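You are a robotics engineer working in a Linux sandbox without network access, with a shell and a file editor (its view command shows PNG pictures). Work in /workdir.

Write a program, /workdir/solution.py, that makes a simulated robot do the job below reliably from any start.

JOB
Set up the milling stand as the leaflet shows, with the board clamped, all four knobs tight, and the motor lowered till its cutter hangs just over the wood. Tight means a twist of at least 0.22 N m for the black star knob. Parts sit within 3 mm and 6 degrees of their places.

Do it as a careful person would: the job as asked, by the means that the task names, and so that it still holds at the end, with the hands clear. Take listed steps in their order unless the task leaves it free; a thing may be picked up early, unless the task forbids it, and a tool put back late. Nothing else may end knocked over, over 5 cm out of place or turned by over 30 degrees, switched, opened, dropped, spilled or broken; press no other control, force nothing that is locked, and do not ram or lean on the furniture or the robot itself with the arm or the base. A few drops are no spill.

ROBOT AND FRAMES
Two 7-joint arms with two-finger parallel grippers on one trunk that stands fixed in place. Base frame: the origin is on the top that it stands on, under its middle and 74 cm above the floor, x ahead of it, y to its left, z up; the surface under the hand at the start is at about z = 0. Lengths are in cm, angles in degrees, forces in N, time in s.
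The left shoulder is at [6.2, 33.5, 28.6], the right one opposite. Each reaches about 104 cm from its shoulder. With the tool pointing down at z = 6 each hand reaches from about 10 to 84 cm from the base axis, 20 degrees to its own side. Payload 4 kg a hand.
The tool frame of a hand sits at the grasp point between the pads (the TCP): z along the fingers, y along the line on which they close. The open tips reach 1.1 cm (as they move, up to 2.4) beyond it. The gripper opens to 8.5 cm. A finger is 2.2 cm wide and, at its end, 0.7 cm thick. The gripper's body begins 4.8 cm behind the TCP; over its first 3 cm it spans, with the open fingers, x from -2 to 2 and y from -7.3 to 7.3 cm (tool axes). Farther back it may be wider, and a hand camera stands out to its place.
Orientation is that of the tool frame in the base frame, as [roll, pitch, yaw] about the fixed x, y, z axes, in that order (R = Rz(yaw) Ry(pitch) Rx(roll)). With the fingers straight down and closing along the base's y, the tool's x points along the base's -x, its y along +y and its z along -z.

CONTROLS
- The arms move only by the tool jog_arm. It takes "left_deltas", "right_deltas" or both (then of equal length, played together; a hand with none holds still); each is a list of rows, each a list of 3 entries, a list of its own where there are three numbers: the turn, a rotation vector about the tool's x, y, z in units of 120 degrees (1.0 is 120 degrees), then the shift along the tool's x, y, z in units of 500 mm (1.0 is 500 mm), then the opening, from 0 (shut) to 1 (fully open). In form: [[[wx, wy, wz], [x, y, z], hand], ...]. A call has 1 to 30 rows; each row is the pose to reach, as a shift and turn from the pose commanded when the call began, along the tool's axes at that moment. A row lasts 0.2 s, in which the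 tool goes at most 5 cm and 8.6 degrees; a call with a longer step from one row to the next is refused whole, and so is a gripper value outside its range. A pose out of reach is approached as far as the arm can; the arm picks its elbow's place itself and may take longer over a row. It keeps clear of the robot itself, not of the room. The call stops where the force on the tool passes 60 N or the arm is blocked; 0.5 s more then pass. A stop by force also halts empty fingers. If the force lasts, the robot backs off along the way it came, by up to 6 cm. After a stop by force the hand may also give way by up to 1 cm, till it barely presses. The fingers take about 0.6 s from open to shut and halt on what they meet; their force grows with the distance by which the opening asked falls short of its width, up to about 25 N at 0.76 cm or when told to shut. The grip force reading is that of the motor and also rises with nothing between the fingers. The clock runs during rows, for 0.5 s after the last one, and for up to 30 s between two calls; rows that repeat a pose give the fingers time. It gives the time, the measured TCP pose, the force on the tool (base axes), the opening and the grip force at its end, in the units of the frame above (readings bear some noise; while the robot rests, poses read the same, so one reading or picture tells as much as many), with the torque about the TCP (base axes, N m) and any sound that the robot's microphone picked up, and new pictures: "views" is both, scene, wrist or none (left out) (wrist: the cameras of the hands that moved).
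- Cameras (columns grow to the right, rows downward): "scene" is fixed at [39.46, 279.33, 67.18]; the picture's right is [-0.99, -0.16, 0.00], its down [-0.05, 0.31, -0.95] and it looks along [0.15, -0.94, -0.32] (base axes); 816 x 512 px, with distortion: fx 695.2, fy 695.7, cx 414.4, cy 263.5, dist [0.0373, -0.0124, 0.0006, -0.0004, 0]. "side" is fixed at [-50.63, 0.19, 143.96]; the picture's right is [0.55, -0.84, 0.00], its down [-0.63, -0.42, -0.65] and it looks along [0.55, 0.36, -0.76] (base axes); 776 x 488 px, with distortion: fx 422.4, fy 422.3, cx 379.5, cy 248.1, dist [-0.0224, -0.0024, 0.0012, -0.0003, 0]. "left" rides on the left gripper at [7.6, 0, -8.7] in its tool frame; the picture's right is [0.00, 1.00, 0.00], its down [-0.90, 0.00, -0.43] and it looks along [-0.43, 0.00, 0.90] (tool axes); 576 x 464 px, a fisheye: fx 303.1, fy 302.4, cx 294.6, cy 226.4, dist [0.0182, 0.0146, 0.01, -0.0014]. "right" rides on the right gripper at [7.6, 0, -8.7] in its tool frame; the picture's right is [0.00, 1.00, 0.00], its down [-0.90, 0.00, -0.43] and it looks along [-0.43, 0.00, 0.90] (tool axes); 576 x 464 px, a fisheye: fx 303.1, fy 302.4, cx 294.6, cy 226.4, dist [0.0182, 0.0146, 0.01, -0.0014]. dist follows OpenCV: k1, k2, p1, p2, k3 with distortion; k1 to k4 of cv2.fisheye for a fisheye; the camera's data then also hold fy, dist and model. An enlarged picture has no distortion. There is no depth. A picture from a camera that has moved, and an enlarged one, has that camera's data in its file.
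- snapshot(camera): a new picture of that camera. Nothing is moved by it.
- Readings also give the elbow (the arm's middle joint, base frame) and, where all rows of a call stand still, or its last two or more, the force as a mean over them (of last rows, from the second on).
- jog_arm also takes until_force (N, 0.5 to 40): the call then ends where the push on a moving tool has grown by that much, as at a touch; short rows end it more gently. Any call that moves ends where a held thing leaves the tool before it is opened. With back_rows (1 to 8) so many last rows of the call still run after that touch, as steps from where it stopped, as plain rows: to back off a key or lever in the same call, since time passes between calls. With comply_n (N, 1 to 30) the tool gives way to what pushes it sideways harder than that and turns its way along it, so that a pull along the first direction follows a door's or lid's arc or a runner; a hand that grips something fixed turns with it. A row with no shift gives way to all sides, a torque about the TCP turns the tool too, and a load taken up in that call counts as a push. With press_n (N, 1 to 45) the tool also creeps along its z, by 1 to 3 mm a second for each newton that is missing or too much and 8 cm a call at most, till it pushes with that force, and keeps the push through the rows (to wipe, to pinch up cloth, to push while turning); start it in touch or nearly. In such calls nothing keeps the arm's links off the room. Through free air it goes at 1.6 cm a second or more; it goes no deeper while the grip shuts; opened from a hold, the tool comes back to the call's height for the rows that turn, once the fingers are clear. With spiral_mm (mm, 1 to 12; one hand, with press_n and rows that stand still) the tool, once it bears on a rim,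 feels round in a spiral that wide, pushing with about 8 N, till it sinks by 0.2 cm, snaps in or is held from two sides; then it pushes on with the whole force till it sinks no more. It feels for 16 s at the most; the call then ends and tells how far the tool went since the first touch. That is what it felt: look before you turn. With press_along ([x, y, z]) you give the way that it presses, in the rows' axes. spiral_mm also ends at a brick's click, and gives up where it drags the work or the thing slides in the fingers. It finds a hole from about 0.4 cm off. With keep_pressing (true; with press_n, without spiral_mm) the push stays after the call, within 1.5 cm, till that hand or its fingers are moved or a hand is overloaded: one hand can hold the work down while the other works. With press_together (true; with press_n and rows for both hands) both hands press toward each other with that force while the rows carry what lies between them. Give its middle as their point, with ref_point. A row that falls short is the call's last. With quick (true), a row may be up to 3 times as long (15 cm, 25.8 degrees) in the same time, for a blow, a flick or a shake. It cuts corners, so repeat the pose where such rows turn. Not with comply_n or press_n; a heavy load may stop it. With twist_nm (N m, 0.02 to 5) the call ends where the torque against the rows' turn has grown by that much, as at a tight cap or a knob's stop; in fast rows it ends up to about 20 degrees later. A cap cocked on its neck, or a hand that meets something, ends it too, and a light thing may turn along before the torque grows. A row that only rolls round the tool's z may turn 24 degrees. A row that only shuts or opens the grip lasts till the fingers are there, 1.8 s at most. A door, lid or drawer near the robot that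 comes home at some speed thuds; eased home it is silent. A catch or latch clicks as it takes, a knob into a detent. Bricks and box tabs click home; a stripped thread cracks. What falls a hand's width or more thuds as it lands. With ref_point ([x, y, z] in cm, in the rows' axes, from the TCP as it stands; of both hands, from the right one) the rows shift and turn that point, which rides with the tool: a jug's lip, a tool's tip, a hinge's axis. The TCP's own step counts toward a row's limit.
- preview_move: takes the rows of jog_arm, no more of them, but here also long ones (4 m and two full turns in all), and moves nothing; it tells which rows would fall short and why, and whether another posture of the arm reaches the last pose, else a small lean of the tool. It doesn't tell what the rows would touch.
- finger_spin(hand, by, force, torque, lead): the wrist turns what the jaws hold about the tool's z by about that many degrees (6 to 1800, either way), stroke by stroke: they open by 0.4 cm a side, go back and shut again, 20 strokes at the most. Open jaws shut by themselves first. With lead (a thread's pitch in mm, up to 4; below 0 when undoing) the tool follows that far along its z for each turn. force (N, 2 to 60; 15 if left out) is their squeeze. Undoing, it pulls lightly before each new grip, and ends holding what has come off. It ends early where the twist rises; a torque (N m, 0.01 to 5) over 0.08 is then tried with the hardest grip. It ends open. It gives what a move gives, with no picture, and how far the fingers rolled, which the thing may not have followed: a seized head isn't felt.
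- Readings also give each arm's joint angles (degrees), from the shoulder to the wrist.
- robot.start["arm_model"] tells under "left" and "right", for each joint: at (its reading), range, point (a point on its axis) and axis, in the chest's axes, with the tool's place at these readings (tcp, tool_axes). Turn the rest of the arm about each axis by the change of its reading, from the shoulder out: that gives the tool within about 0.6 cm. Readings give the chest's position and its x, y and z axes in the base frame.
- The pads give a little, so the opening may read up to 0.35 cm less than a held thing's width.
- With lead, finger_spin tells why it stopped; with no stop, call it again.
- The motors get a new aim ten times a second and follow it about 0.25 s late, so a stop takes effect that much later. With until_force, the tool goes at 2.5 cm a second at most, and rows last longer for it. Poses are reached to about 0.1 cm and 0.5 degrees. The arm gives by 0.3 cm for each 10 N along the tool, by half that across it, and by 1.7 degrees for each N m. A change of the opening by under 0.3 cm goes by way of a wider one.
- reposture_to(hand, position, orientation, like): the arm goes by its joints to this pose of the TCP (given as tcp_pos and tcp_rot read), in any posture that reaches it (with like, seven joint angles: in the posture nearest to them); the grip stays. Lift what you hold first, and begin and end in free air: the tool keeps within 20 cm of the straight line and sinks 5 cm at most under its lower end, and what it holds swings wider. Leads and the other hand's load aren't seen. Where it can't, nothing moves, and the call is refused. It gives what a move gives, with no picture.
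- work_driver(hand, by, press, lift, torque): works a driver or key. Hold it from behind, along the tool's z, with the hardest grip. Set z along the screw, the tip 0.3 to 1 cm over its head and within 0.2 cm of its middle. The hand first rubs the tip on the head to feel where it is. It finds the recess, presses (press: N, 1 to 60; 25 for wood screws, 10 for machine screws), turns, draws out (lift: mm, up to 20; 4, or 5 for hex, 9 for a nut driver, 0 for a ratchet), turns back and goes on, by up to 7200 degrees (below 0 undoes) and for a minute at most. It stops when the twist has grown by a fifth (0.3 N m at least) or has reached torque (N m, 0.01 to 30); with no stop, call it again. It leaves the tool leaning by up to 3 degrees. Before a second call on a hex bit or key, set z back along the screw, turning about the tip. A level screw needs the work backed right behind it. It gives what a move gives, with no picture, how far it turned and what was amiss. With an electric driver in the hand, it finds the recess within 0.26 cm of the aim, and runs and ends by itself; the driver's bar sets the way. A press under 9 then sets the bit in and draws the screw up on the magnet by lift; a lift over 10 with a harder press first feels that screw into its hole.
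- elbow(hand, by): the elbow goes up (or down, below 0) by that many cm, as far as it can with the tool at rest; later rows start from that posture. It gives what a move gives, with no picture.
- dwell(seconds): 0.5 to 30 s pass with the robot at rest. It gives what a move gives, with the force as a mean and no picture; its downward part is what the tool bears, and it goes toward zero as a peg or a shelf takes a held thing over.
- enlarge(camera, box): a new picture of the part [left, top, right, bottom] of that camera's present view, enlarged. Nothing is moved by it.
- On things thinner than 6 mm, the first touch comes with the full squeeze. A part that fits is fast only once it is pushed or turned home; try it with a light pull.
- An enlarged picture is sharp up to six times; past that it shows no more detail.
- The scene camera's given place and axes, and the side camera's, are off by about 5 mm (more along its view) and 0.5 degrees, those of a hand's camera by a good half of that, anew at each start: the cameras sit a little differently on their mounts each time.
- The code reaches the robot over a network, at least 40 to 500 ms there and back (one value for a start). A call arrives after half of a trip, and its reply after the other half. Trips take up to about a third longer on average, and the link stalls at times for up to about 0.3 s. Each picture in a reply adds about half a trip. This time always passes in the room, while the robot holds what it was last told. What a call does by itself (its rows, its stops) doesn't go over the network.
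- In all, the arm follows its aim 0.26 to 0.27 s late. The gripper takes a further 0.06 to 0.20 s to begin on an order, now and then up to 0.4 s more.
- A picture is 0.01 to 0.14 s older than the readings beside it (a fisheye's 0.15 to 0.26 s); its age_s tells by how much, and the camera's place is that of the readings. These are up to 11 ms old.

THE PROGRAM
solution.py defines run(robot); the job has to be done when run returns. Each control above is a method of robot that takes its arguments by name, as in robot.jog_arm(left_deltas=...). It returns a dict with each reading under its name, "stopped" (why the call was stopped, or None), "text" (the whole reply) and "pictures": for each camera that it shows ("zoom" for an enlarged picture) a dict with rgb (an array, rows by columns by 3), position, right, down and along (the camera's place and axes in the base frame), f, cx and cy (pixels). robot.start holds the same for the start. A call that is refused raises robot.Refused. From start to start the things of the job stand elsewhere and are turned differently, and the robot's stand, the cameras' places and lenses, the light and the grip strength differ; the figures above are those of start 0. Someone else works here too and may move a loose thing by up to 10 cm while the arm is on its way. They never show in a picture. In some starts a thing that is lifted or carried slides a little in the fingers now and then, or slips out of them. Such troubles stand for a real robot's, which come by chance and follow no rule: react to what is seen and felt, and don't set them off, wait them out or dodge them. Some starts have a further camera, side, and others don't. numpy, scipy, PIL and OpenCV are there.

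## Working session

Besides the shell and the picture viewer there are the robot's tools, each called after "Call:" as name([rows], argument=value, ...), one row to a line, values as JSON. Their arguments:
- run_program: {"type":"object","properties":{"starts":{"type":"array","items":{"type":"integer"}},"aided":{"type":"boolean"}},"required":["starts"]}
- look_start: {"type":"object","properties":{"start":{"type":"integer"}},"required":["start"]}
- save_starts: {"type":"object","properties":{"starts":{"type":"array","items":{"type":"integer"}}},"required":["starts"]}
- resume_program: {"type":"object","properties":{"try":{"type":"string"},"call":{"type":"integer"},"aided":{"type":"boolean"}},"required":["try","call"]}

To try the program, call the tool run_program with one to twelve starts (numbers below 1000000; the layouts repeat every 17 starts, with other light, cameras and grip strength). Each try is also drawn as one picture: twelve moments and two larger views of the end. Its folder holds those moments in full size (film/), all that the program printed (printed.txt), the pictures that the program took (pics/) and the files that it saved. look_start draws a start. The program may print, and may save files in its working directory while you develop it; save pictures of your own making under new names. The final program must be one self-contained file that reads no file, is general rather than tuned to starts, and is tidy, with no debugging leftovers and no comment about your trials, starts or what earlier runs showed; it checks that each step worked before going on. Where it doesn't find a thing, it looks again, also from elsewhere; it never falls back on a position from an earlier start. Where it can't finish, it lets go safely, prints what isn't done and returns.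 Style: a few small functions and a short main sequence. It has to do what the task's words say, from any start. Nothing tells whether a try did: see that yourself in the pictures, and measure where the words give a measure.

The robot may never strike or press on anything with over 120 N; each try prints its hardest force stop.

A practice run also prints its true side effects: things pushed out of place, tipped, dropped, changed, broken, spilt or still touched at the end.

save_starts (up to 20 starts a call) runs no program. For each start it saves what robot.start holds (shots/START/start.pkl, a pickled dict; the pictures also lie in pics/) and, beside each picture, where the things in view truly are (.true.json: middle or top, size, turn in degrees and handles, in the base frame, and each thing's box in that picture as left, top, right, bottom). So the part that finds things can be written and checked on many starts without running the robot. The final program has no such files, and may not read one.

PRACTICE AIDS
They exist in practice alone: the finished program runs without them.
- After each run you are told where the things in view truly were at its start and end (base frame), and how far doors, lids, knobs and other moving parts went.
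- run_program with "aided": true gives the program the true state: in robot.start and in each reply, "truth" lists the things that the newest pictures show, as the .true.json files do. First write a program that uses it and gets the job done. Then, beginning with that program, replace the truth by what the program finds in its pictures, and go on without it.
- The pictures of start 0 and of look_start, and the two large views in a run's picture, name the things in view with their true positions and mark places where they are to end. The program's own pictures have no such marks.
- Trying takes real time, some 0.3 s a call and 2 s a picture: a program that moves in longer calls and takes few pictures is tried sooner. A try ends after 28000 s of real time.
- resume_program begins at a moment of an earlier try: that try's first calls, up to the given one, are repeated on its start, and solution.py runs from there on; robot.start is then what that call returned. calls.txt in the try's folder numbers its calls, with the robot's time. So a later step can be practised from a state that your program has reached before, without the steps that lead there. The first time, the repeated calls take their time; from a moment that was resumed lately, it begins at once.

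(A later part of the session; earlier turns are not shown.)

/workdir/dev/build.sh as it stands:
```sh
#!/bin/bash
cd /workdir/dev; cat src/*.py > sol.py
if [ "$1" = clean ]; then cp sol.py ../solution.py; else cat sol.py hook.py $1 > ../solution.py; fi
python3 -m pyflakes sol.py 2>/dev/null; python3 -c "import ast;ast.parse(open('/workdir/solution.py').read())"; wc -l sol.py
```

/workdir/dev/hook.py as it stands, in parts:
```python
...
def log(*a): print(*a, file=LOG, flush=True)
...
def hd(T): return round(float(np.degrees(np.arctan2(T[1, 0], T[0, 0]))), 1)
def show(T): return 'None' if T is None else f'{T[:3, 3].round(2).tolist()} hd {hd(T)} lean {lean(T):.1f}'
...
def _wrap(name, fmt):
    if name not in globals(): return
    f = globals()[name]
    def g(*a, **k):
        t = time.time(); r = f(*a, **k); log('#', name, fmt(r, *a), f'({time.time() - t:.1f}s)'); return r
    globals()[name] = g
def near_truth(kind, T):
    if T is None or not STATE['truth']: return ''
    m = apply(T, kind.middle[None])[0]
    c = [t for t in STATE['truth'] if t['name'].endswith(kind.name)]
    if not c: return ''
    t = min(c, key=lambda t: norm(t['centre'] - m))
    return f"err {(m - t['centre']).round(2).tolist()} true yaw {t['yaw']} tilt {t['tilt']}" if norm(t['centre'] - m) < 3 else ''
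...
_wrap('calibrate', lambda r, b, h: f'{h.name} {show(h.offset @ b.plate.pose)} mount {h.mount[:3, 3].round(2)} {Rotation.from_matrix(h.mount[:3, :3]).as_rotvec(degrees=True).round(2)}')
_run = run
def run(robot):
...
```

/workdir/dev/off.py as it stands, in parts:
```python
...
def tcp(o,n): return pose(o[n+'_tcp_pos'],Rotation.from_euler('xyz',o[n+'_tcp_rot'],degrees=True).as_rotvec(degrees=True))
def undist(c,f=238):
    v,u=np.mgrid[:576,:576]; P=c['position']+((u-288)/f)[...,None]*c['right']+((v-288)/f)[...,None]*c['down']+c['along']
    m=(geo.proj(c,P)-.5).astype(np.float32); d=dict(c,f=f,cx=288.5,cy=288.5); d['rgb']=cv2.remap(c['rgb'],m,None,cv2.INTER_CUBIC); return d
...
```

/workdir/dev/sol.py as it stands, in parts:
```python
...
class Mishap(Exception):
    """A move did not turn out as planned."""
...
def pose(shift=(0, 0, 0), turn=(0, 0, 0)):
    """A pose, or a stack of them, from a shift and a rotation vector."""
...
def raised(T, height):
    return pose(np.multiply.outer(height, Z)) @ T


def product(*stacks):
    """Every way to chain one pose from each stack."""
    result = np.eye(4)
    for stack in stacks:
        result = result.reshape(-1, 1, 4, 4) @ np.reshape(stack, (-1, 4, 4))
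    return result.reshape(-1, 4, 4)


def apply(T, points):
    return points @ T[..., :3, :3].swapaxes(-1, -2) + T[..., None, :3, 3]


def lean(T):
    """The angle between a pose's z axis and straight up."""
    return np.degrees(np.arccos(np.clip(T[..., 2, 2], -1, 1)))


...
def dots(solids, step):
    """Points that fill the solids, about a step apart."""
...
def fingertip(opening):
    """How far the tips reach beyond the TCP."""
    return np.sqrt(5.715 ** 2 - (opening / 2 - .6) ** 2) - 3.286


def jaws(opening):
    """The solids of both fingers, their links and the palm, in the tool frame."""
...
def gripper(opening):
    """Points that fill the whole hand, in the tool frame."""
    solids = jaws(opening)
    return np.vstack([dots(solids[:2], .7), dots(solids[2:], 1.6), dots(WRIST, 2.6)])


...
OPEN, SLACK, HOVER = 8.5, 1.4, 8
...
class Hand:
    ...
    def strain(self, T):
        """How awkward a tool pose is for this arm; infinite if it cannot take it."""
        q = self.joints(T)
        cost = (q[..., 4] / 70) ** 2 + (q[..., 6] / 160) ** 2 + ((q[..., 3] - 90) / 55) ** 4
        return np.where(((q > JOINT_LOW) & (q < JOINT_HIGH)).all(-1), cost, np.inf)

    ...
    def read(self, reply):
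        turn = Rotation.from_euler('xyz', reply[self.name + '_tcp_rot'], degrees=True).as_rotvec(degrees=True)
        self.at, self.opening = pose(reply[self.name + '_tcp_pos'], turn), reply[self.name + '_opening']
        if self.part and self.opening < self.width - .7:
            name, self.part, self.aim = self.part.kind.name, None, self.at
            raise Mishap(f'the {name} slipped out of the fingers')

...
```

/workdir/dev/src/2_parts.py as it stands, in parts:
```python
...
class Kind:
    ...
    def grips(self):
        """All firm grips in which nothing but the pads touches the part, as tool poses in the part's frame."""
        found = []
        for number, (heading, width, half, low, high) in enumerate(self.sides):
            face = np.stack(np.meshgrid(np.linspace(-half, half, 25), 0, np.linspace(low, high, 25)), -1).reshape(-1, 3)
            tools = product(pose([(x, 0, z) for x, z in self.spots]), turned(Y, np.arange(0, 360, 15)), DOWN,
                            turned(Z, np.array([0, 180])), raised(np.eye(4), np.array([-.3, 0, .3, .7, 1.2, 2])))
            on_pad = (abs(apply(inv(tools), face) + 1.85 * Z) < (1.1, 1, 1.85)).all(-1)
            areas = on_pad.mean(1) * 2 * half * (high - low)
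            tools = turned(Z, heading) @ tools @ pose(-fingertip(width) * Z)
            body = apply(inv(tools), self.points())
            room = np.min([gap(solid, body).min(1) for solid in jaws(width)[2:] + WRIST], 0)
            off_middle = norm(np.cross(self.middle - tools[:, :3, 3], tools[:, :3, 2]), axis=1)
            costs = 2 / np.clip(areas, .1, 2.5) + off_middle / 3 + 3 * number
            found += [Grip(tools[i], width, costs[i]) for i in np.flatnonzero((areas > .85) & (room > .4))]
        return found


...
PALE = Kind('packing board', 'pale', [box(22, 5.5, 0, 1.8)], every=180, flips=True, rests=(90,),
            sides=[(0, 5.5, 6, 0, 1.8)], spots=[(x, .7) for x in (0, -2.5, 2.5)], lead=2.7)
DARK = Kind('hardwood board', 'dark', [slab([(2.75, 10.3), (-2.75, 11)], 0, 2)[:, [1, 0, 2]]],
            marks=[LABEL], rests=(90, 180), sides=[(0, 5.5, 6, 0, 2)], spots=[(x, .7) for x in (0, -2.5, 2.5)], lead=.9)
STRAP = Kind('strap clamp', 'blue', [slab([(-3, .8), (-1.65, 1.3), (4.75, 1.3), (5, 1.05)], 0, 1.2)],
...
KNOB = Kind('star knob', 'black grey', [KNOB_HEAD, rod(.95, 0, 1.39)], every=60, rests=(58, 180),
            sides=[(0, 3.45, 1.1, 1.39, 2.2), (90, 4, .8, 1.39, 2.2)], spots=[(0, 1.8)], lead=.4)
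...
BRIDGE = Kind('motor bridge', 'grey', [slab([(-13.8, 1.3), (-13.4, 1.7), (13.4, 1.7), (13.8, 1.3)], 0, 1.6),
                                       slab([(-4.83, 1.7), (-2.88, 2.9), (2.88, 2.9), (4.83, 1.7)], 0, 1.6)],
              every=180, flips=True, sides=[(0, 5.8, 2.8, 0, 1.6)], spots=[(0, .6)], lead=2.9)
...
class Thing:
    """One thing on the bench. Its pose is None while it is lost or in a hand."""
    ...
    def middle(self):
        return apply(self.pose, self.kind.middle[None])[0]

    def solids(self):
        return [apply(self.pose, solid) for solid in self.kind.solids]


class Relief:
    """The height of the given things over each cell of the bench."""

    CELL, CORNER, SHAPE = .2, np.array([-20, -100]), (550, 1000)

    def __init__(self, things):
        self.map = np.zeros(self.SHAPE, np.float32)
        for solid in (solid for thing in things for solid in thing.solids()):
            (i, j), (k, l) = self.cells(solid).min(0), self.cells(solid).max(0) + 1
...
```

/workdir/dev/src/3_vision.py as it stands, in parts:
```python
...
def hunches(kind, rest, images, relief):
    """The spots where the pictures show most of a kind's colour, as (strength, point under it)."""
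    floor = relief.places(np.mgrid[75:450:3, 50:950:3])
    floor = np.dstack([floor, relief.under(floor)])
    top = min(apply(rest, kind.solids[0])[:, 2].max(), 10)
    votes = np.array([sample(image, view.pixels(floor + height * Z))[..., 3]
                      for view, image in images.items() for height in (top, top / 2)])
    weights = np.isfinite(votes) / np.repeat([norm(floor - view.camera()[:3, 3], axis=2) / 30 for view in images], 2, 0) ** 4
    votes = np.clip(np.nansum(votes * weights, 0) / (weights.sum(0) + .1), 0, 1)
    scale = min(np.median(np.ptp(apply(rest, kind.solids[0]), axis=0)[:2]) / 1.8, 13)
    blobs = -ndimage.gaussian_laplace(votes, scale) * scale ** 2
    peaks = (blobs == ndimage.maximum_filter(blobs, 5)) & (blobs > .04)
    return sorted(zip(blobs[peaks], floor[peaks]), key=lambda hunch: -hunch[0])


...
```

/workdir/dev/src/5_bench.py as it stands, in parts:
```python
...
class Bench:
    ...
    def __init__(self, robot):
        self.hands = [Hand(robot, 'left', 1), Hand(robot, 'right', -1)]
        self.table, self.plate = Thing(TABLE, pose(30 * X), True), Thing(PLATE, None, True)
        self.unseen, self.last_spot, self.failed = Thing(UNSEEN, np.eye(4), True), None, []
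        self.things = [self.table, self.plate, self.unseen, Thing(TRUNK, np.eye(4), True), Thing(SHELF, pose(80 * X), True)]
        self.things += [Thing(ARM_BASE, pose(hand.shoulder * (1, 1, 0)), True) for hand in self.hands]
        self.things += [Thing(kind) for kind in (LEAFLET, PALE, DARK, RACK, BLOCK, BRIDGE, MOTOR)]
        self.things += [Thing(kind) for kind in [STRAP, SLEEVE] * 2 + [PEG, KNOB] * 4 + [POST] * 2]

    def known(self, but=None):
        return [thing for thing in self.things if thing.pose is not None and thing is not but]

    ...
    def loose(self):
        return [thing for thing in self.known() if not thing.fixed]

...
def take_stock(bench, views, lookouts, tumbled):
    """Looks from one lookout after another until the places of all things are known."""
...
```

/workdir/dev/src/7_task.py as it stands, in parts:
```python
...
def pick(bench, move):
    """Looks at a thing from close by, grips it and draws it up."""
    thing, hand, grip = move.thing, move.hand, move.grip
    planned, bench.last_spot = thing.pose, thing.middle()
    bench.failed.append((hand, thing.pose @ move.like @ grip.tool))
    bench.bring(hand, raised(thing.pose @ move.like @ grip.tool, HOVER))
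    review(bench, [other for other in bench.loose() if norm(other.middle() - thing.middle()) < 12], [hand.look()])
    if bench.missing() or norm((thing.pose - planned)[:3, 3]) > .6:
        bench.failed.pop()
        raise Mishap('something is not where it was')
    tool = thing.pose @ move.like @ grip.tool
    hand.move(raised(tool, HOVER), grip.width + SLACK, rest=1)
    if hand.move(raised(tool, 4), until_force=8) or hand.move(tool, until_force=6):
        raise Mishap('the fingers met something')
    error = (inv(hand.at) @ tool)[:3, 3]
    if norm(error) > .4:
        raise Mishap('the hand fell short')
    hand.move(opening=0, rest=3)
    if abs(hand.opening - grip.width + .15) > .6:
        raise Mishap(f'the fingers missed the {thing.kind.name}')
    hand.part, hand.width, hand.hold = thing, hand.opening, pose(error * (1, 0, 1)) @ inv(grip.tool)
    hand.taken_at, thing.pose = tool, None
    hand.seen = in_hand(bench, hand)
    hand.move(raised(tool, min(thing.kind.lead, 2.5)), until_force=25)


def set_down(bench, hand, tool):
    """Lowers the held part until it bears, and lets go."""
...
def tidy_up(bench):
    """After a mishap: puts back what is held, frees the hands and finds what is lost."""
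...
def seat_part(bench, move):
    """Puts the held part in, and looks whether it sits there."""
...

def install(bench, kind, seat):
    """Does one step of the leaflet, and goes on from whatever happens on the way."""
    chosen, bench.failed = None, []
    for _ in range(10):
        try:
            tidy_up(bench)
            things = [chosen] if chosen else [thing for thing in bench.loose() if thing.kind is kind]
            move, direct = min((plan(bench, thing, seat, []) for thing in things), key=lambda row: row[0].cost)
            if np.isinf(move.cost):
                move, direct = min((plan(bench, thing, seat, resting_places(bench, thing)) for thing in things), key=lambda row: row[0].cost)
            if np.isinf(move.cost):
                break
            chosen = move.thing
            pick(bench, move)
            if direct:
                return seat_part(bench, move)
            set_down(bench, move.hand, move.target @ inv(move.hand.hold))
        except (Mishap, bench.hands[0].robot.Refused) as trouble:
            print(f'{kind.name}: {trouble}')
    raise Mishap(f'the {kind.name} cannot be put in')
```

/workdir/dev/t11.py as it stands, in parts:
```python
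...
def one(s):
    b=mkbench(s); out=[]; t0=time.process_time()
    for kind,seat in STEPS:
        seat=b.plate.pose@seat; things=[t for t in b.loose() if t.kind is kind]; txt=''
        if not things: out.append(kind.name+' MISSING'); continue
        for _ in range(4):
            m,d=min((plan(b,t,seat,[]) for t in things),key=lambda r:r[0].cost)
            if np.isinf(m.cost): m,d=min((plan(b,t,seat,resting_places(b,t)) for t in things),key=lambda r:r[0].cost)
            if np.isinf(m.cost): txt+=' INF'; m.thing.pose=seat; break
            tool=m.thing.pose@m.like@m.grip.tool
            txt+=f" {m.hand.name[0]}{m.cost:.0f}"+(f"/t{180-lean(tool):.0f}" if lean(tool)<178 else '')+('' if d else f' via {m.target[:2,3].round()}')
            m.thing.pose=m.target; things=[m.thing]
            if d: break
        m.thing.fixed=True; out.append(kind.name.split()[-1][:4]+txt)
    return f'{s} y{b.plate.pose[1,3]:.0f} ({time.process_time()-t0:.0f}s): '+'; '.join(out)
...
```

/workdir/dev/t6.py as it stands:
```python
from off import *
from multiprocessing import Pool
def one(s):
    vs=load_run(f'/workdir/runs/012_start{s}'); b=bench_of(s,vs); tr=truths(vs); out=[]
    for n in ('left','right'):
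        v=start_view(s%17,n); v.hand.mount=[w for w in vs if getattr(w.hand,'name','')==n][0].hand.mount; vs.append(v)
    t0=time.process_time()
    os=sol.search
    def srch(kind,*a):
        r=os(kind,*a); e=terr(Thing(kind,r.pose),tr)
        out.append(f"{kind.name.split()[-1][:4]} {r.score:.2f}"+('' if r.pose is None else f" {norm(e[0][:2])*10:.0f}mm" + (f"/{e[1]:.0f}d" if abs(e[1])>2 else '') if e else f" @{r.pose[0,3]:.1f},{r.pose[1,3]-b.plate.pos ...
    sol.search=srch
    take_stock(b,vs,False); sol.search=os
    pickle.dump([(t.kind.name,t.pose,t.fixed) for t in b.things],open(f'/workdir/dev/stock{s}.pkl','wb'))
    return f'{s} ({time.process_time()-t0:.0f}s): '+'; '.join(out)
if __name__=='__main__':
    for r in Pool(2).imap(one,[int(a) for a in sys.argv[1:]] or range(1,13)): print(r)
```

```bash
cd /workdir/dev; python3 - <<'E'
p='src/2_parts.py'; s=open(p).read()
a=s.index("class Relief:")
s=s[:a]+'''CELL, CORNER, CELLS = .2, np.array([-20, -100]), (550, 1000)


def cells(points):
    return tuple(np.clip((points[..., i] - CORNER[i]) / CELL + .5, 0, CELLS[i] - 1).astype(int) for i in (0, 1))


@lru_cache(1000)
def footprint(corners):
    """The cells under a solid, given as bytes, and its height over them."""
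    solid = np.frombuffer(corners).reshape(-1, 3)
    area = tuple(slice(index.min(), index.max() + 1) for index in cells(solid))
    faces = np.unique(ConvexHull(solid).equations.round(4), axis=0) + (0, 0, 1e-5, 0)
    z = -((np.dstack(np.mgrid[area]) * CELL + CORNER) @ faces[:, :2].T + faces[:, 3]) / faces[:, 2]
    top, bottom = z[..., faces[:, 2] > 0].min(-1), z[..., faces[:, 2] < 0].max(-1)
    return area, top * (top > bottom)


class Relief:
    """The height of the given things over each cell of the bench."""

    def __init__(self, things):
        self.map = np.zeros(CELLS, np.float32)
        for area, top in (footprint(solid.tobytes()) for thing in things for solid in thing.solids()):
            self.map[area] = np.maximum(self.map[area], top)
        self.grown = {0: self.map}

    def under(self, points, margin=0):
        """The greatest height within a margin of each point."""
        if margin not in self.grown:
            side = 2 * round(margin / CELL) + 1
            self.grown[margin] = cv2.dilate(self.map, cv2.getStructuringElement(cv2.MORPH_ELLIPSE, (side, side)))
        return self.grown[margin][cells(points)]

    def clearance(self, points, margin):
        return (points[..., 2] - self.under(points, margin)).min(-1)


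'''
open(p,'w').write(s)
p='src/3_vision.py'; s=open(p).read()
s=s.replace("floor = relief.places(np.mgrid[75:450:3, 50:950:3])","floor = np.dstack(np.mgrid[-5:70:.6, -90:90:.6])")
open(p,'w').write(s)
E
cat > src/6_plan.py <<'E'
# ---------------------------------------------------------------- planning

Move = namedtuple('Move', 'cost thing hand grip like target to_seat')


def options(bench, thing, T):
    """What it costs each hand to hold a thing at T in each grip, and which of its likes that takes."""
    kind, relief = thing.kind, Relief(bench.known(thing) + [Thing(thing.kind, T)])
    grips, widths, grip_costs = map(np.array, zip(*kind.grips()))
    tools = product(T, kind.likes, grips)
    tilt, costs = 180 - lean(tools), np.full((2, len(tools)), np.inf)
    live = (tilt < 66) & (tools[:, 2, 3] > 1)
    for hand, row in zip(bench.hands, costs):
        row[live] = (hand.strain(tools[live]) + hand.strain(raised(tools[live], max(HOVER, kind.lead + 2))) / 2
                     + sum(6 * (norm(tools[live] - tool, axis=(1, 2)) < 1.3) for who, tool in bench.tried if who is hand))
    costs += (tilt / 20) ** 2 + np.resize(grip_costs, len(tools))
    for width in set(widths):
        tips = (fingertip(width) - fingertip(width + SLACK)) * Z
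        fingers, wider = (dots(jaws(width + slack)[:2], .7) + tips for slack in (SLACK, SLACK + .8))
        for points, margin, height, penalty in ((fingers, .2, .15, np.inf), (gripper(width + SLACK) + tips, .2, .15, np.inf),
                                                (gripper(OPEN), .8, 1 - HOVER, np.inf), (wider, .2, .1, 2), (wider, .6, .1, 1)):
            live = np.flatnonzero(np.isfinite(costs).any(0) & (np.resize(widths, len(tools)) == width))
            costs[:, live[relief.clearance(apply(tools[live], points), margin) < height]] += penalty
    costs = costs.reshape(2, len(kind.likes), len(grips))
    return costs.min(1), costs.argmin(1)


def resting_places(bench, thing, rests):
    """Poses on free spots of the table where a thing can be put down for a new grip."""
    kind, relief, places = thing.kind, Relief(bench.known(thing)), []
    spots = apply(bench.table.pose, np.mgrid[-16:25:2, -52:53:2, :1].reshape(3, -1).T)
    room = ndimage.distance_transform_edt(relief.map < .1)[cells(spots)] * CELL
    merit = np.minimum(room - kind.size / 2, 7) - abs(spots[:, 1]) / 20
    for _ in range(6):
        spot = spots[merit.argmax()]
        merit[norm(spots - spot, axis=1) < 12] = -np.inf
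        places += [pose(spot, heading * Z) @ rest for rest in rests
                   for heading in range(0, 360 if lean(rest) % 180 else kind.every, 60)]
    return [T for T in places if relief.under(apply(T, kind.points()), 1.2).max() < .1]


def route(bench, thing, seat, places):
    """The first move of the cheapest way to the seat by way of the places, or without a seat to one of them."""
    places, grips = [thing.pose] + [seat] * (seat is not None) + places, thing.kind.grips()
    costs, likes = map(np.array, zip(*(options(bench, thing, T) for T in places)))
    if thing.kind is KNOB and seat is not None:
        costs[1, :, np.array([lean(grip.tool) < 179 for grip in grips])] = np.inf
    moves = costs[:, None] + costs
    totals = moves[0] + (0 if seat is None else dijkstra(moves.min((2, 3)), indices=1)[:, None, None])
    totals[0] = np.inf
    to, hand, grip = np.unravel_index(totals.argmin(), totals.shape)
    like, like_there = thing.kind.likes[likes[[0, to], hand, grip]]
    return Move(totals.min(), thing, bench.hands[hand], grips[grip], like, places[to] @ like_there, places[to] is seat)


def plan(bench, things, seat):
    """The next move toward filling a seat: straight there, to a place for a new grip, or of a part that is in the way."""
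    kind = things[0].kind
    bridge = next(thing for thing in bench.things if thing.kind is BRIDGE)
    for rests in ([], kind.rests[kind.spigot:][:1], kind.rests[kind.spigot:]):
        moves = [route(bench, thing, seat, resting_places(bench, thing, rests) if rests else []) for thing in things]
        move = min(moves, key=lambda move: move.cost + min(norm(move.thing.middle() - bridge.middle()), 10))
        if move.cost < np.inf:
            return move
    neighbours = [(norm(other.middle() - thing.middle()), other) for thing in things for other in bench.loose()
                  if other.kind.sides and other is not thing]
    for distance, other in sorted(neighbours, key=lambda row: row[0])[:3]:
        move = route(bench, other, None, resting_places(bench, other, other.kind.rests[other.kind.spigot:][:1]))
        if move.cost < np.inf and distance < 14:
            return move
    raise Mishap(f'no hand can take the {kind.name}')


E
python3 - <<'E'
p='/workdir/dev/src/7_task.py'; s=open(p).read()
a=s.index("def install(")
s=s[:a]+'''def install(bench, kind, seat):
    """Does one step of the leaflet, and goes on from whatever happens on the way."""
    things, bench.tried = [thing for thing in bench.things if thing.kind is kind and not thing.fixed], []
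    for _ in range(10):
        try:
            tidy_up(bench)
            move = plan(bench, things, seat)
            things = [move.thing] if move.thing.kind is kind else things
            pick(bench, move)
            if move.to_seat:
                return seat_part(bench, move)
            set_down(bench, move.hand, move.target @ inv(move.hand.hold))
        except (Mishap, bench.hands[0].robot.Refused) as trouble:
            print(f'{kind.name}: {trouble}')
    raise Mishap(f'the {kind.name} cannot be put in')


'''
s=s.replace("bench.failed","bench.tried")
s=s.replace("    hand.taken_at, thing.pose = tool, None\n","    hand.taken_at, thing.pose = tool, None\n    bench.tried.pop()\n")
open(p,'w').write(s)
p='/workdir/dev/src/5_bench.py'; s=open(p).read()
s=s.replace("self.failed","self.tried"); open(p,'w').write(s)
p='/workdir/dev/t11.py'; s=open(p).read()
a=s.index("            m,d=min((plan(b,t,seat,[])"); b=s.index("            tool=m.thing")
s=s[:a]+'''            try: m=plan(b,things,seat); d=m.to_seat
            except Mishap: txt+=' INF'; m=types.SimpleNamespace(thing=things[0]); m.thing.pose=seat; break
'''+s[b:]
s=s.replace("things=[m.thing]","things=[m.thing] if m.thing.kind is kind else things")
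open(p,'w').write(s)
p='/workdir/dev/t6.py'; s=open(p).read()
s=s.replace("take_stock(b,vs,False); sol.search=os","try: take_stock(b,vs,[],False)\n    except Mishap: pass\n    sol.search=os")
open(p,'w').write(s)
E
export OMP_NUM_THREADS=1 OPENBLAS_NUM_THREADS=1; python3 t6.py | python3 brief.py; timeout 400 python3 t11.py
```

```text
1 (17s) leaf 0.79 @48.4,-1.0; bloc 0.83 @54.6,-28.9; brid 0.86 2mm; post 0.65 0mm
2 (17s) leaf 0.75 @46.0,-1.6; bloc 0.83 @47.9,-30.0; brid 0.82 0mm
3 (25s) leaf 0.84 @50.5,-3.6; bloc 0.88 @48.9,-32.1; brid 0.79 2mm; knob 0.55 1mm
4 (21s) leaf 0.80 @48.9,-1.6; bloc 0.85 @52.4,-30.1; brid 0.80 1mm
5 (20s) leaf 0.80 @48.6,-2.4; bloc 0.87 @47.9,-30.3; brid 0.83 1mm; post 0.69 1mm
6 (21s) leaf 0.77 @47.8,-0.9; bloc 0.87 @49.1,-30.5; brid 0.81 1mm; knob 0.53 2mm
7 (22s) leaf 0.71 @50.8,-0.0; bloc 0.89 @50.5,-27.7; brid 0.81 1mm
8 (22s) leaf 0.78 @47.4,-3.2; bloc 0.89 @51.0,-31.2; brid 0.80 1mm; knob 0.93 1mm/-2d
9 (23s) leaf 0.86 @49.9,-3.7; bloc 0.84 @50.6,-30.6; brid 0.73 2mm; post 0.67 0mm; post 0.67 0mm
10 (22s) leaf 0.72 @50.9,0.1; bloc 0.89 @48.3,-31.4; brid 0.82 1mm; knob 0.64 @30.3,-35.4
11 (18s) leaf 0.88 @51.0,-0.4; bloc 0.84 @47.7,-28.5; brid 0.84 1mm
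12 (20s) leaf 0.78 @49.1,-0.0; bloc 0.88 @48.9,-32.5; brid 0.77 1mm
1 y20 (15s): peg l3; peg l4; peg l4; peg l5/t15; boar l3; boar l5/t15; post l2; post l3; clam l3; clam l4; knob r3; knob l3; slee r2; slee l2; brid l2; knob r3; knob l3; moto r2
2 y10 (15s): peg l3; peg l3; peg l3; peg l4; boar l3; boar r7/t15; post l2; post l3; clam l3; clam l7; knob l2; knob l3; slee r4/t15; slee l3/t15; brid r3; knob l3; knob l2; moto r2
3 y-20 (11s): peg l3; peg l3; peg l3; peg l3; boar l2; boar l2; post r3; post l2; clam l5/t15; clam l4; knob r4; knob r3; slee r3; slee r3; brid r3; knob r4; star knob MISSING; moto r2
4 y-10 (19s): peg l3; peg l3; peg l3; peg l3; boar r2; boar r2; post l2; post l2; clam l3; clam l7; knob l4; knob l6/t15 via [54. 36.] l2; slee r2; slee r2; brid r2; knob r7/t15 via [22. 18.] r3; knob r11/t30 via [22. 18.] r3; moto r2
5 y20 (11s): peg l3; peg l4; peg l4; peg l5/t15; boar l3; boar l5/t15; post l2; post l3; clam l3; clam l5; knob l3; knob l3; slee r3; slee l2; brid l2; knob r3; knob r3; moto r2
6 y-20 (11s): peg l3; peg l3; peg l3; peg l3; boar l2; boar r2; post r3; post l2; clam l5/t15; clam l4; knob r4; knob r4; slee r2; slee r2; brid r2; knob l7/t15 via [55. 26.] l2; star knob MISSING; moto r2
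7 y-20 (14s): peg l3; peg l3; peg l3; peg l3; boar l2; boar l2; post r3; post l2; clam r5; clam l4; knob r4; knob r3; slee r2; slee r3/t15; brid r2; knob r7/t15 via [37.  8.] l3; knob r11/t30 via [19.  8.] r3; moto r2
8 y20 (10s): peg l3; peg l4; peg l4; peg l5/t15; boar l3; boar l6/t15; post l2; post l3; clam l4; clam l4; knob l3; knob l3; slee r3; slee l4/t15; brid l2; knob r3; knob l3; moto r2
9 y19 (10s): peg l3; peg l4; peg l4; peg l5/t15; boar l3; boar l5/t15; post l2; post l3; clam l3; clam l4; knob l3; knob l3; slee r3; slee l2; brid l2; knob r3; knob r3; moto r2
10 y-10 (12s): peg l3; peg l3; peg l3; peg l3; boar r2; boar r2; post l2; post l2; clam l3; clam l4; knob r4; knob l3; slee r3/t15; slee r8/t30; brid r3; knob r4; knob r7/t15 via [14. 18.] r3; moto r2
11 y0 (11s): peg l3; peg l3; peg l3; peg l3; boar l3; boar r3; post l2; post l2; clam l3; clam l5; knob l2; knob r3; slee r4/t15; slee l3/t15; brid r3; knob l3; knob l3; moto r2
12 y-0 (18s): peg l3; peg l3; peg l3; peg l3; boar l3; boar INF; post l2; post l2; clam l3; clam l4; knob l2; knob l3; slee r3/t15; slee r4/t15; brid r3; knob l3; knob l5; moto r2
```

```bash
cd /workdir/dev; python3 - <<'E'
p='src/2_parts.py'; s=open(p).read()
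s=s.replace("5.5, 6, 0, 1.8)], spots=[(x, .7) for x in (0, -2.5, 2.5)]","5.5, 10, 0, 1.8)], spots=ALONG_BOARD").replace("5.5, 6, 0, 2)], spots=[(x, .7) for x in (0, -2.5, 2.5)]","5.5, 10, 0, 2)], spots=ALONG_BOARD")
s=s.replace("LABEL = ","ALONG_BOARD = [(x, .7) for x in np.arange(-7.5, 8, 2.5)]\nLABEL = ")
s=s.replace("np.linspace(-half, half, 25), 0, np.linspace(low, high, 25))","np.linspace(-half, half, 60), 0, np.linspace(low, high, 25))")
open(p,'w').write(s)
s=open('off.py').read(); s=s.replace("def undist(c,f=238)","def undist(c,f=300)"); open('off.py','w').write(s)
s=open('hook.py').read()
s=s.replace("_run = run",'''def plan_txt(m):
    tool = m.thing.pose @ m.like @ m.grip.tool
    return f"{m.thing.kind.name} {m.hand.name} cost {m.cost:.1f} tilt {180 - lean(tool):.0f} at {tool[:3, 3].round(1)} grip {m.grip.tool[:3, 3].round(1)} w {m.grip.width} to {'seat' if m.to_seat else show(m.target)}"
_wrap('plan', lambda r, *a: plan_txt(r))
def hand_txt(r, b, h):
    k = h.part.kind; d = r @ inv(h.hold); m = apply(h.hold, k.middle[None])
    return f"{k.name} seen-hold {(h.at[:3, :3] @ (apply(d, m) - m)[0]).round(2)} rot(tool) {Rotation.from_matrix(d[:3, :3]).as_rotvec(degrees=True).round(1)} | hold {near_truth(k, h.at @ h.hold)} hd {hd(h.at @ h.hold)}"
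_wrap('in_hand', hand_txt)
_install = install
def install(b, kind, seat):
    log(f"==== {kind.name} -> {show(seat)}"); _install(b, kind, seat)
_run = run''')
open('hook.py','w').write(s)
E
export OMP_NUM_THREADS=1 OPENBLAS_NUM_THREADS=1; python3 t11.py 12 2; ./build.sh
```

```text
12 y-0 (16s): peg l3; peg l3; peg l3; peg l3; boar l3; boar r9/t15; post l2; post l2; clam l2; clam l4; knob l2; knob l3; slee r3/t15; slee r4/t15; brid r3; knob l3; knob l5; moto r2
2 y10 (16s): peg l3; peg l3; peg l3; peg l4; boar l3; boar r7/t15; post l2; post l3; clam l2; clam l7; knob l2; knob l3; slee r4/t15; slee l3/t15; brid r3; knob l3; knob l2; moto r2
941 sol.py
```

Call:
run_program(starts=[17,12,7], aided=true)

```text
start 17: the program ran to its end; ended at 1712 s after 488 calls; force stops 0; side effects: none; picture: runs/013_start17/film.png
truly, at the start (base frame, cm): orange stop peg middle [45.2, 46.3, 3.1], turned -95.0 degrees; orange stop peg middle [49.8, 45.9, 3.1], turned -95.0 degrees; orange stop peg middle [45.6, 50.9, 3.1], turned -95.0 degrees; orange stop peg middle [50.2, 50.4, 3.1], turned -95.0 degrees; pale packing board middle [35.8, 54.4, 0.9], turned -96.0 degrees; dark hardwood board middle [18.7, 47.8, 1.0], turned -129.0 degrees; black heel post middle [46.0, 55.4, 4.1], turned -95.0 degrees; blue strap clamp middle [48.2, 62.0, 0.6], turned -8.0 degrees; red depth sleeve middle [33.8, -21.8, 3.9], turned -107.0 degrees; black heel post middle [50.6, 55.0, 4.1], turned -95.0 degrees; blue strap clamp middle [50.6, 68.0, 0.6], turned -20.0 degrees; red depth sleeve middle [28.9, -30.8, 3.9], turned -95.0 degrees; motor bridge middle [40.6, -20.5, 0.8], turned -89.0 degrees; milling motor middle [49.9, -6.5, 9.4], turned -90.0 degrees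; black star knob middle [9.9, 3.1, 1.2], turned 90.0 degrees; black star knob middle [18.7, -4.5, 1.2], turned 121.0 degrees
truly, at the end (base frame, cm): orange stop peg middle [26.8, 25.0, 2.7], turned -126.0 degrees; orange stop peg middle [26.8, 15.0, 2.7], turned -172.0 degrees; orange stop peg middle [34.2, 25.0, 2.7], turned -159.0 degrees; orange stop peg middle [34.2, 15.0, 2.7], turned -171.0 degrees; pale packing board middle [30.6, 20.1, 2.9], turned 90.0 degrees; dark hardwood board middle [30.5, 20.1, 4.8], turned -90.0 degrees; black heel post middle [30.5, 35.8, 3.7], turned -175.0 degrees; blue strap clamp middle [30.5, 6.8, 6.4], turned -90.0 degrees; red depth sleeve middle [21.3, 27.7, 5.9], turned -59.0 degrees; black heel post middle [30.5, 4.2, 3.7], turned -162.0 degrees; blue strap clamp middle [30.5, 33.1, 6.4], turned 90.0 degrees; red depth sleeve middle [39.7, 12.3, 5.9], turned -61.0 degrees; motor bridge middle [30.5, 20.0, 10.6], turned -40.0 degrees; milling motor middle [30.5, 20.0, 14.0], turned -68.0 degrees; black star knob middle [39.7, 12.3, 12.7], turned 120.0 degrees; black star knob middle [21.3, 27.7, 12.7], turned 120.0 degrees
stop peg: the stop peg does not sit right
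stop peg: the stop peg does not sit right
stop peg: the stop peg does not sit right
stop peg: the stop peg does not sit right
packing board: the packing board does not sit right
wall 2156 cpu 118

start 12: the program ran to its end; ended at 1578 s after 364 calls; force stops 0; side effects: none; picture: runs/013_start12/film.png
truly, at the start (base frame, cm): orange stop peg middle [44.7, 25.0, 3.1], turned -92.0 degrees; orange stop peg middle [49.3, 24.9, 3.1], turned -92.0 degrees; orange stop peg middle [44.8, 29.6, 3.1], turned -92.0 degrees; orange stop peg middle [49.4, 29.5, 3.1], turned -92.0 degrees; pale packing board middle [32.9, 38.9, 0.9], turned -86.0 degrees; dark hardwood board middle [16.0, 33.7, 1.0], turned -88.0 degrees; black heel post middle [44.9, 34.2, 4.1], turned -92.0 degrees; blue strap clamp middle [46.1, 41.2, 0.6], turned -3.0 degrees; red depth sleeve middle [23.2, -40.5, 3.9], turned -69.0 degrees; black heel post middle [49.5, 34.1, 4.1], turned -92.0 degrees; blue strap clamp middle [46.9, 50.8, 0.6], turned 10.0 degrees; red depth sleeve middle [21.4, -45.8, 3.9], turned -120.0 degrees; motor bridge middle [38.8, -37.8, 0.8], turned -92.0 degrees; milling motor middle [48.9, -32.6, 9.4], turned -68.0 degrees; black star knob middle [10.5, -14.0, 1.2], turned 94.0 degrees; black star knob middle [20.5, -26.4, 1.2], turned 116.0 degrees
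truly, at the end (base frame, cm): orange stop peg middle [34.2, -5.0, 2.7], turned -116.0 degrees; orange stop peg middle [34.2, 5.0, 2.7], turned -136.0 degrees; orange stop peg middle [26.8, 5.0, 2.7], turned -110.0 degrees; orange stop peg middle [26.7, -5.0, 2.7], turned -102.0 degrees; pale packing board middle [30.5, -0.1, 2.9], turned 90.0 degrees; dark hardwood board middle [30.4, 0.1, 4.8], turned -90.0 degrees; black heel post middle [30.5, 15.8, 3.7], turned -140.0 degrees; blue strap clamp middle [30.5, 13.3, 6.4], turned 91.0 degrees; red depth sleeve middle [39.7, -7.7, 5.9], turned -17.0 degrees; black heel post middle [30.5, -15.8, 3.7], turned -152.0 degrees; blue strap clamp middle [30.6, -13.2, 6.4], turned -90.0 degrees; red depth sleeve middle [21.3, 7.7, 5.9], turned -3.0 degrees; motor bridge middle [30.5, 0.0, 10.6], turned 140.0 degrees; milling motor middle [30.5, 0.0, 14.0], turned -11.0 degrees; black star knob middle [30.5, -12.2, 8.2], turned 74.0 degrees; black star knob middle [30.5, 12.2, 8.2], turned 66.0 degrees
wall 1981 cpu 81

start 7: the program ran to its end; ended at 1837 s after 455 calls; force stops 0; side effects: none; picture: runs/013_start7/film.png
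truly, at the start (base frame, cm): orange stop peg middle [49.8, 5.4, 3.1], turned -72.0 degrees; orange stop peg middle [54.2, 6.9, 3.1], turned -72.0 degrees; orange stop peg middle [48.4, 9.8, 3.1], turned -72.0 degrees; orange stop peg middle [52.7, 11.3, 3.1], turned -72.0 degrees; pale packing board middle [34.4, 15.1, 0.9], turned -88.0 degrees; dark hardwood board middle [17.9, 5.9, 1.0], turned -114.0 degrees; black heel post middle [46.9, 14.2, 4.1], turned -72.0 degrees; blue strap clamp middle [43.4, 22.1, 0.6], turned -4.0 degrees; red depth sleeve middle [13.2, -55.1, 3.9], turned -79.0 degrees; black heel post middle [51.3, 15.6, 4.1], turned -72.0 degrees; blue strap clamp middle [48.0, 30.1, 0.6], turned -10.0 degrees; red depth sleeve middle [15.7, -68.3, 3.9], turned -89.0 degrees; motor bridge middle [40.3, -58.5, 0.8], turned -87.0 degrees; milling motor middle [50.5, -47.8, 9.4], turned -97.0 degrees; black star knob middle [13.1, -38.7, 1.2], turned 71.0 degrees; black star knob middle [22.8, -55.2, 1.2], turned 125.0 degrees
truly, at the end (base frame, cm): orange stop peg middle [34.2, -15.0, 2.7], turned -116.0 degrees; orange stop peg middle [26.8, -15.0, 2.7], turned -124.0 degrees; orange stop peg middle [26.8, -25.0, 2.7], turned -108.0 degrees; orange stop peg middle [34.2, -25.0, 2.7], turned -108.0 degrees; pale packing board middle [30.6, -19.9, 2.9], turned -90.0 degrees; dark hardwood board middle [30.5, -20.1, 4.8], turned -90.0 degrees; black heel post middle [30.5, -35.8, 3.7], turned -171.0 degrees; blue strap clamp middle [30.5, -33.2, 6.4], turned -90.0 degrees; red depth sleeve middle [39.7, -27.7, 5.9], turned 31.0 degrees; black heel post middle [30.5, -4.2, 3.7], turned -112.0 degrees; blue strap clamp middle [30.5, -6.8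, 6.4], turned 91.0 degrees; red depth sleeve middle [21.3, -12.3, 5.9], turned 44.0 degrees; motor bridge middle [30.5, -20.0, 10.6], turned -40.0 degrees; milling motor middle [30.4, -20.0, 14.0], turned -52.0 degrees; black star knob middle [39.7, -27.7, 12.7], turned 120.0 degrees; black star knob middle [30.5, -32.2, 8.2], turned 128.0 degrees
heel post: the heel post does not go in
depth sleeve: the depth sleeve slipped out of the fingers
depth sleeve: it found no way there; nothing moved
wall 2283 cpu 93
```

```bash
cd /workdir; f=runs/013_start17/log.txt; a=$(grep -n '====' $f | head -1 | cut -d: -f1); sed -n "$a,+48p" $f | cut -c1-250
```

```text
==== stop peg -> [34.5, 15.01, 2.0] hd -0.2 lean 0.0
# plan stop peg left cost 3.4 tilt 0 at [50.2 50.5  5.3] grip [0.  0.  2.9] w 1.8 to seat (2.7s)
32 121s l rep  [50.19, 50.51, 13.35] [-179.7, -0.1, 40.7] F [-0.1, 0.4, 0.6] M [0.0, -0.01, 0.01] w 8.51 [-20, 33, 1, 95, 0, 51, -18]
33 view left f 237.7
# check rack 0.79 True [47.87, 50.74, 0.0] hd 84.9 lean 0.0 moved [-0.19  0.08]  (0.0s)
# check strap clamp 0.98 True [47.07, 62.25, 0.0] hd -7.4 lean 0.0 moved [-0.3   0.04] err [-0.14, 0.12, 0.0] true yaw -8.0 tilt 0 (0.0s)
# check stop peg 1.00 True [50.24, 50.58, 2.4] hd 26.2 lean 0.0 moved [0.  0.1] err [0.04, 0.18, -0.05] true yaw -95.0 tilt 0 (0.0s)
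# check stop peg 1.00 True [45.23, 46.36, 2.4] hd 15.9 lean 0.0 moved [ 0.02 -0.  ] err [0.03, 0.06, -0.05] true yaw -95.0 tilt 0 (0.0s)
# check stop peg 1.00 True [45.64, 50.93, 2.4] hd -34.9 lean 0.0 moved [-0.03 -0.  ] err [0.04, 0.03, -0.05] true yaw -95.0 tilt 0 (0.1s)
# check stop peg 1.00 True [49.81, 45.95, 2.4] hd 22.0 lean 0.0 moved [0.   0.03] err [0.01, 0.05, -0.05] true yaw -95.0 tilt 0 (0.0s)
# check heel post 0.59 False [45.98, 55.51, 2.4] hd -12.4 lean 0.0 moved [-0.13  0.04] err [-0.02, 0.11, -0.0] true yaw -95.0 tilt 0 (0.1s)
# check heel post 0.43 False [50.58, 55.11, 2.4] hd -8.7 lean 0.0 moved [-0.14  0.07] err [-0.02, 0.11, -0.0] true yaw -95.0 tilt 0 (0.1s)
34 123s l jog  [50.26, 50.57, 13.33] [-179.7, -0.1, 41.2] F [0.1, -0.1, -1.0] M [-0.04, 0.0, -0.02] w 3.17 [-20, 33, 1, 95, 0, 51, -18]
35 126s l jog {'until_force': 8} [50.23, 50.59, 9.38] [-179.7, 0.0, 41.2] F [0.2, 1.1, -0.3] M [0.0, -0.01, 0.01] w 3.17 [-20, 36, 1, 97, -1, 45, -18]
36 128s l jog {'until_force': 6} [50.32, 50.55, 5.37] [-179.7, -0.1, 41.2] F [-0.4, -0.7, -0.1] M [0.0, 0.0, -0.02] w 3.17 [-20, 40, 1, 99, -1, 40, -18]
37 129s l jog  [50.28, 50.59, 5.35] [179.8, -0.2, 41.2] F [-0.2, -1.0, -0.3] M [0.02, -0.02, -0.04] w 1.78 [-21, 40, 1, 99, -1, 39, -17]
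38 view left f 237.7
# in_hand stop peg seen-hold [-0.02  0.    0.07] rot(tool) [-0.5 -0.5  0.1] | hold err [0.06, 0.06, -0.07] true yaw -95.0 tilt 0 hd -138.8 (2.2s)
39 131s l jog {'until_force': 25} [50.29, 50.63, 6.78] [179.8, -0.2, 41.2] F [0.0, 0.1, -0.9] M [0.01, 0.02, -0.02] w 1.78 [-21, 39, 1, 99, -1, 41, -17]
40 132s l jog  [50.17, 50.55, 14.8] [179.8, -0.1, 41.2] F [0.6, 0.4, -1.4] M [0.01, 0.0, 0.01] w 1.78 [-20, 31, 1, 94, -1, 53, -18]
41 135s l rep  [34.23, 15.03, 14.73] [179.9, -0.1, -30.4] F [0.2, -0.1, -0.6] M [0.0, -0.03, -0.01] w 1.78 [31, 16, 0, 120, 0, 42, -1]
42 136s l jog  [34.18, 15.07, 7.97] [179.9, -0.1, -30.3] F [-0.1, 0.7, 0.8] M [-0.01, -0.01, -0.02] w 1.78 [31, 25, 0, 125, 0, 28, -2]
43 view left f 237.7
# in_hand stop peg seen-hold [ 0.12  0.02 -1.43] rot(tool) [-0.   6.  -0.1] | hold err [0.14, -0.11, -0.05] true yaw -167.0 tilt 0 hd 149.7 (2.4s)
44 139s l jog {'until_force': 8} [34.31, 14.97, 4.91] [179.8, -0.3, -30.3] F [0.0, -0.4, 0.3] M [-0.01, -0.01, -0.02] w 1.78 [31, 30, 0, 126, 0, 22, -2] stopped in row 2 (left hand): the force on the tool changed by as much as was asked; the commande
45 141s l jog  [34.25, 15.03, 4.93] [179.9, 0.2, -30.3] F [0.5, 0.6, -0.4] M [0.02, 0.03, -0.01] w 2.96 [31, 30, 0, 126, 0, 23, -2]
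46 142s l jog  [34.29, 15.2, 13.01] [179.9, -0.1, -30.4] F [0.5, 0.2, 0.3] M [-0.01, 0.04, 0.01] w 2.96 [31, 18, -1, 122, 0, 38, -1]
47 144s l jog  [34.3, 15.19, 12.96] [179.9, 0.0, -30.4] F [0.5, 0.2, 0.3] M [0.01, -0.04, 0.03] w 8.51 [31, 19, -1, 122, 0, 38, -1]
48 view left f 237.7
# check stop peg 0.33 True [34.35, 15.08, 2.0] hd 151.8 lean 0.0 moved [0.11 0.01] err [0.15, 0.08, -0.05] true yaw -167.0 tilt 0 (0.1s)
!! MISHAP the stop peg does not sit right
49 148s l rep  [31.38, 14.04, 22.04] [179.8, -0.2, 19.9] F [0.8, -0.1, 1.0] M [0.01, 0.01, -0.03] w 8.51 [37, 7, 0, 116, 0, 56, -56]
50 view left f 237.7
51 155s l rep  [33.68, 18.01, 21.94] [179.9, -0.1, -80.0] F [-0.4, 0.3, -0.3] M [0.04, 0.03, 0.02] w 8.51 [26, 7, -1, 116, 0, 56, 51]
52 view left f 237.7
# check leaflet 0.00 False [50.7, 20.76, -0.0] hd -0.5 lean 0.0 moved [0. 0.]  (0.1s)
# check packing board 0.97 True [36.07, 54.51, 0.0] hd 83.5 lean 0.0 moved [0.11 0.01] err [0.27, 0.11, 0.0] true yaw -96.0 tilt 0 (0.1s)
# check hardwood board 0.86 True [19.01, 47.83, 0.0] hd -128.9 lean 0.0 moved [ 0.21 -0.13] err [0.31, 0.03, -0.0] true yaw -129.0 tilt 0 (0.1s)
# check rack 0.45 False [48.27, 50.58, 0.0] hd 83.7 lean 0.0 moved [ 0.4  -0.15]  (0.1s)
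# check motor block 0.99 True [49.81, -6.57, 0.0] hd -0.6 lean 0.0 moved [-0.13  0.03]  (0.1s)
# check motor bridge 0.99 False [40.48, -21.7, 0.0] hd 90.5 lean 0.0 moved [-0.14 -1.11] err [-0.12, -1.2, 0.0] true yaw -89.0 tilt 0 (0.1s)
# check milling motor 0.01 False [50.06, -6.63, 6.8] hd -21.8 lean 0.0 moved [0.17 0.  ] err [0.16, -0.13, -0.05] true yaw -90.0 tilt 0 (0.2s)
# check strap clamp 0.00 False [49.85, 68.36, 0.0] hd -19.7 lean 0.0 moved [0. 0.] err [0.19, 0.03, 0.0] true yaw -20.0 tilt 0 (0.1s)
# check depth sleeve 0.97 True [33.6, -21.8, 0.0] hd 12.1 lean 0.0 moved [-0.18  0.05] err [-0.2, 0.0, 0.0] true yaw -107.0 tilt 0 (0.1s)
# check strap clamp 0.00 False [47.07, 62.25, 0.0] hd -7.4 lean 0.0 moved [0. 0.] err [-0.14, 0.12, 0.0] true yaw -8.0 tilt 0 (0.1s)
# check depth sleeve 0.99 True [28.6, -30.76, 0.0] hd 21.7 lean 0.0 moved [-0.2   0.06] err [-0.3, 0.04, 0.0] true yaw -95.0 tilt 0 (0.1s)
# check star knob 0.73 False [24.74, -13.8, 0.0] hd -14.1 lean 0.0 moved [-0.08  0.18]  (0.1s)
# check stop peg 0.00 False [45.23, 46.36, 2.4] hd 15.9 lean 0.0 moved [0. 0.] err [0.03, 0.06, -0.05] true yaw -95.0 tilt 0 (0.1s)
# check star knob 0.77 True [18.72, -4.37, 0.0] hd 0.8 lean 0.0 moved [0.08 0.1 ] err [0.02, 0.13, 0.03] true yaw 121.0 tilt 0 (0.1s)
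```

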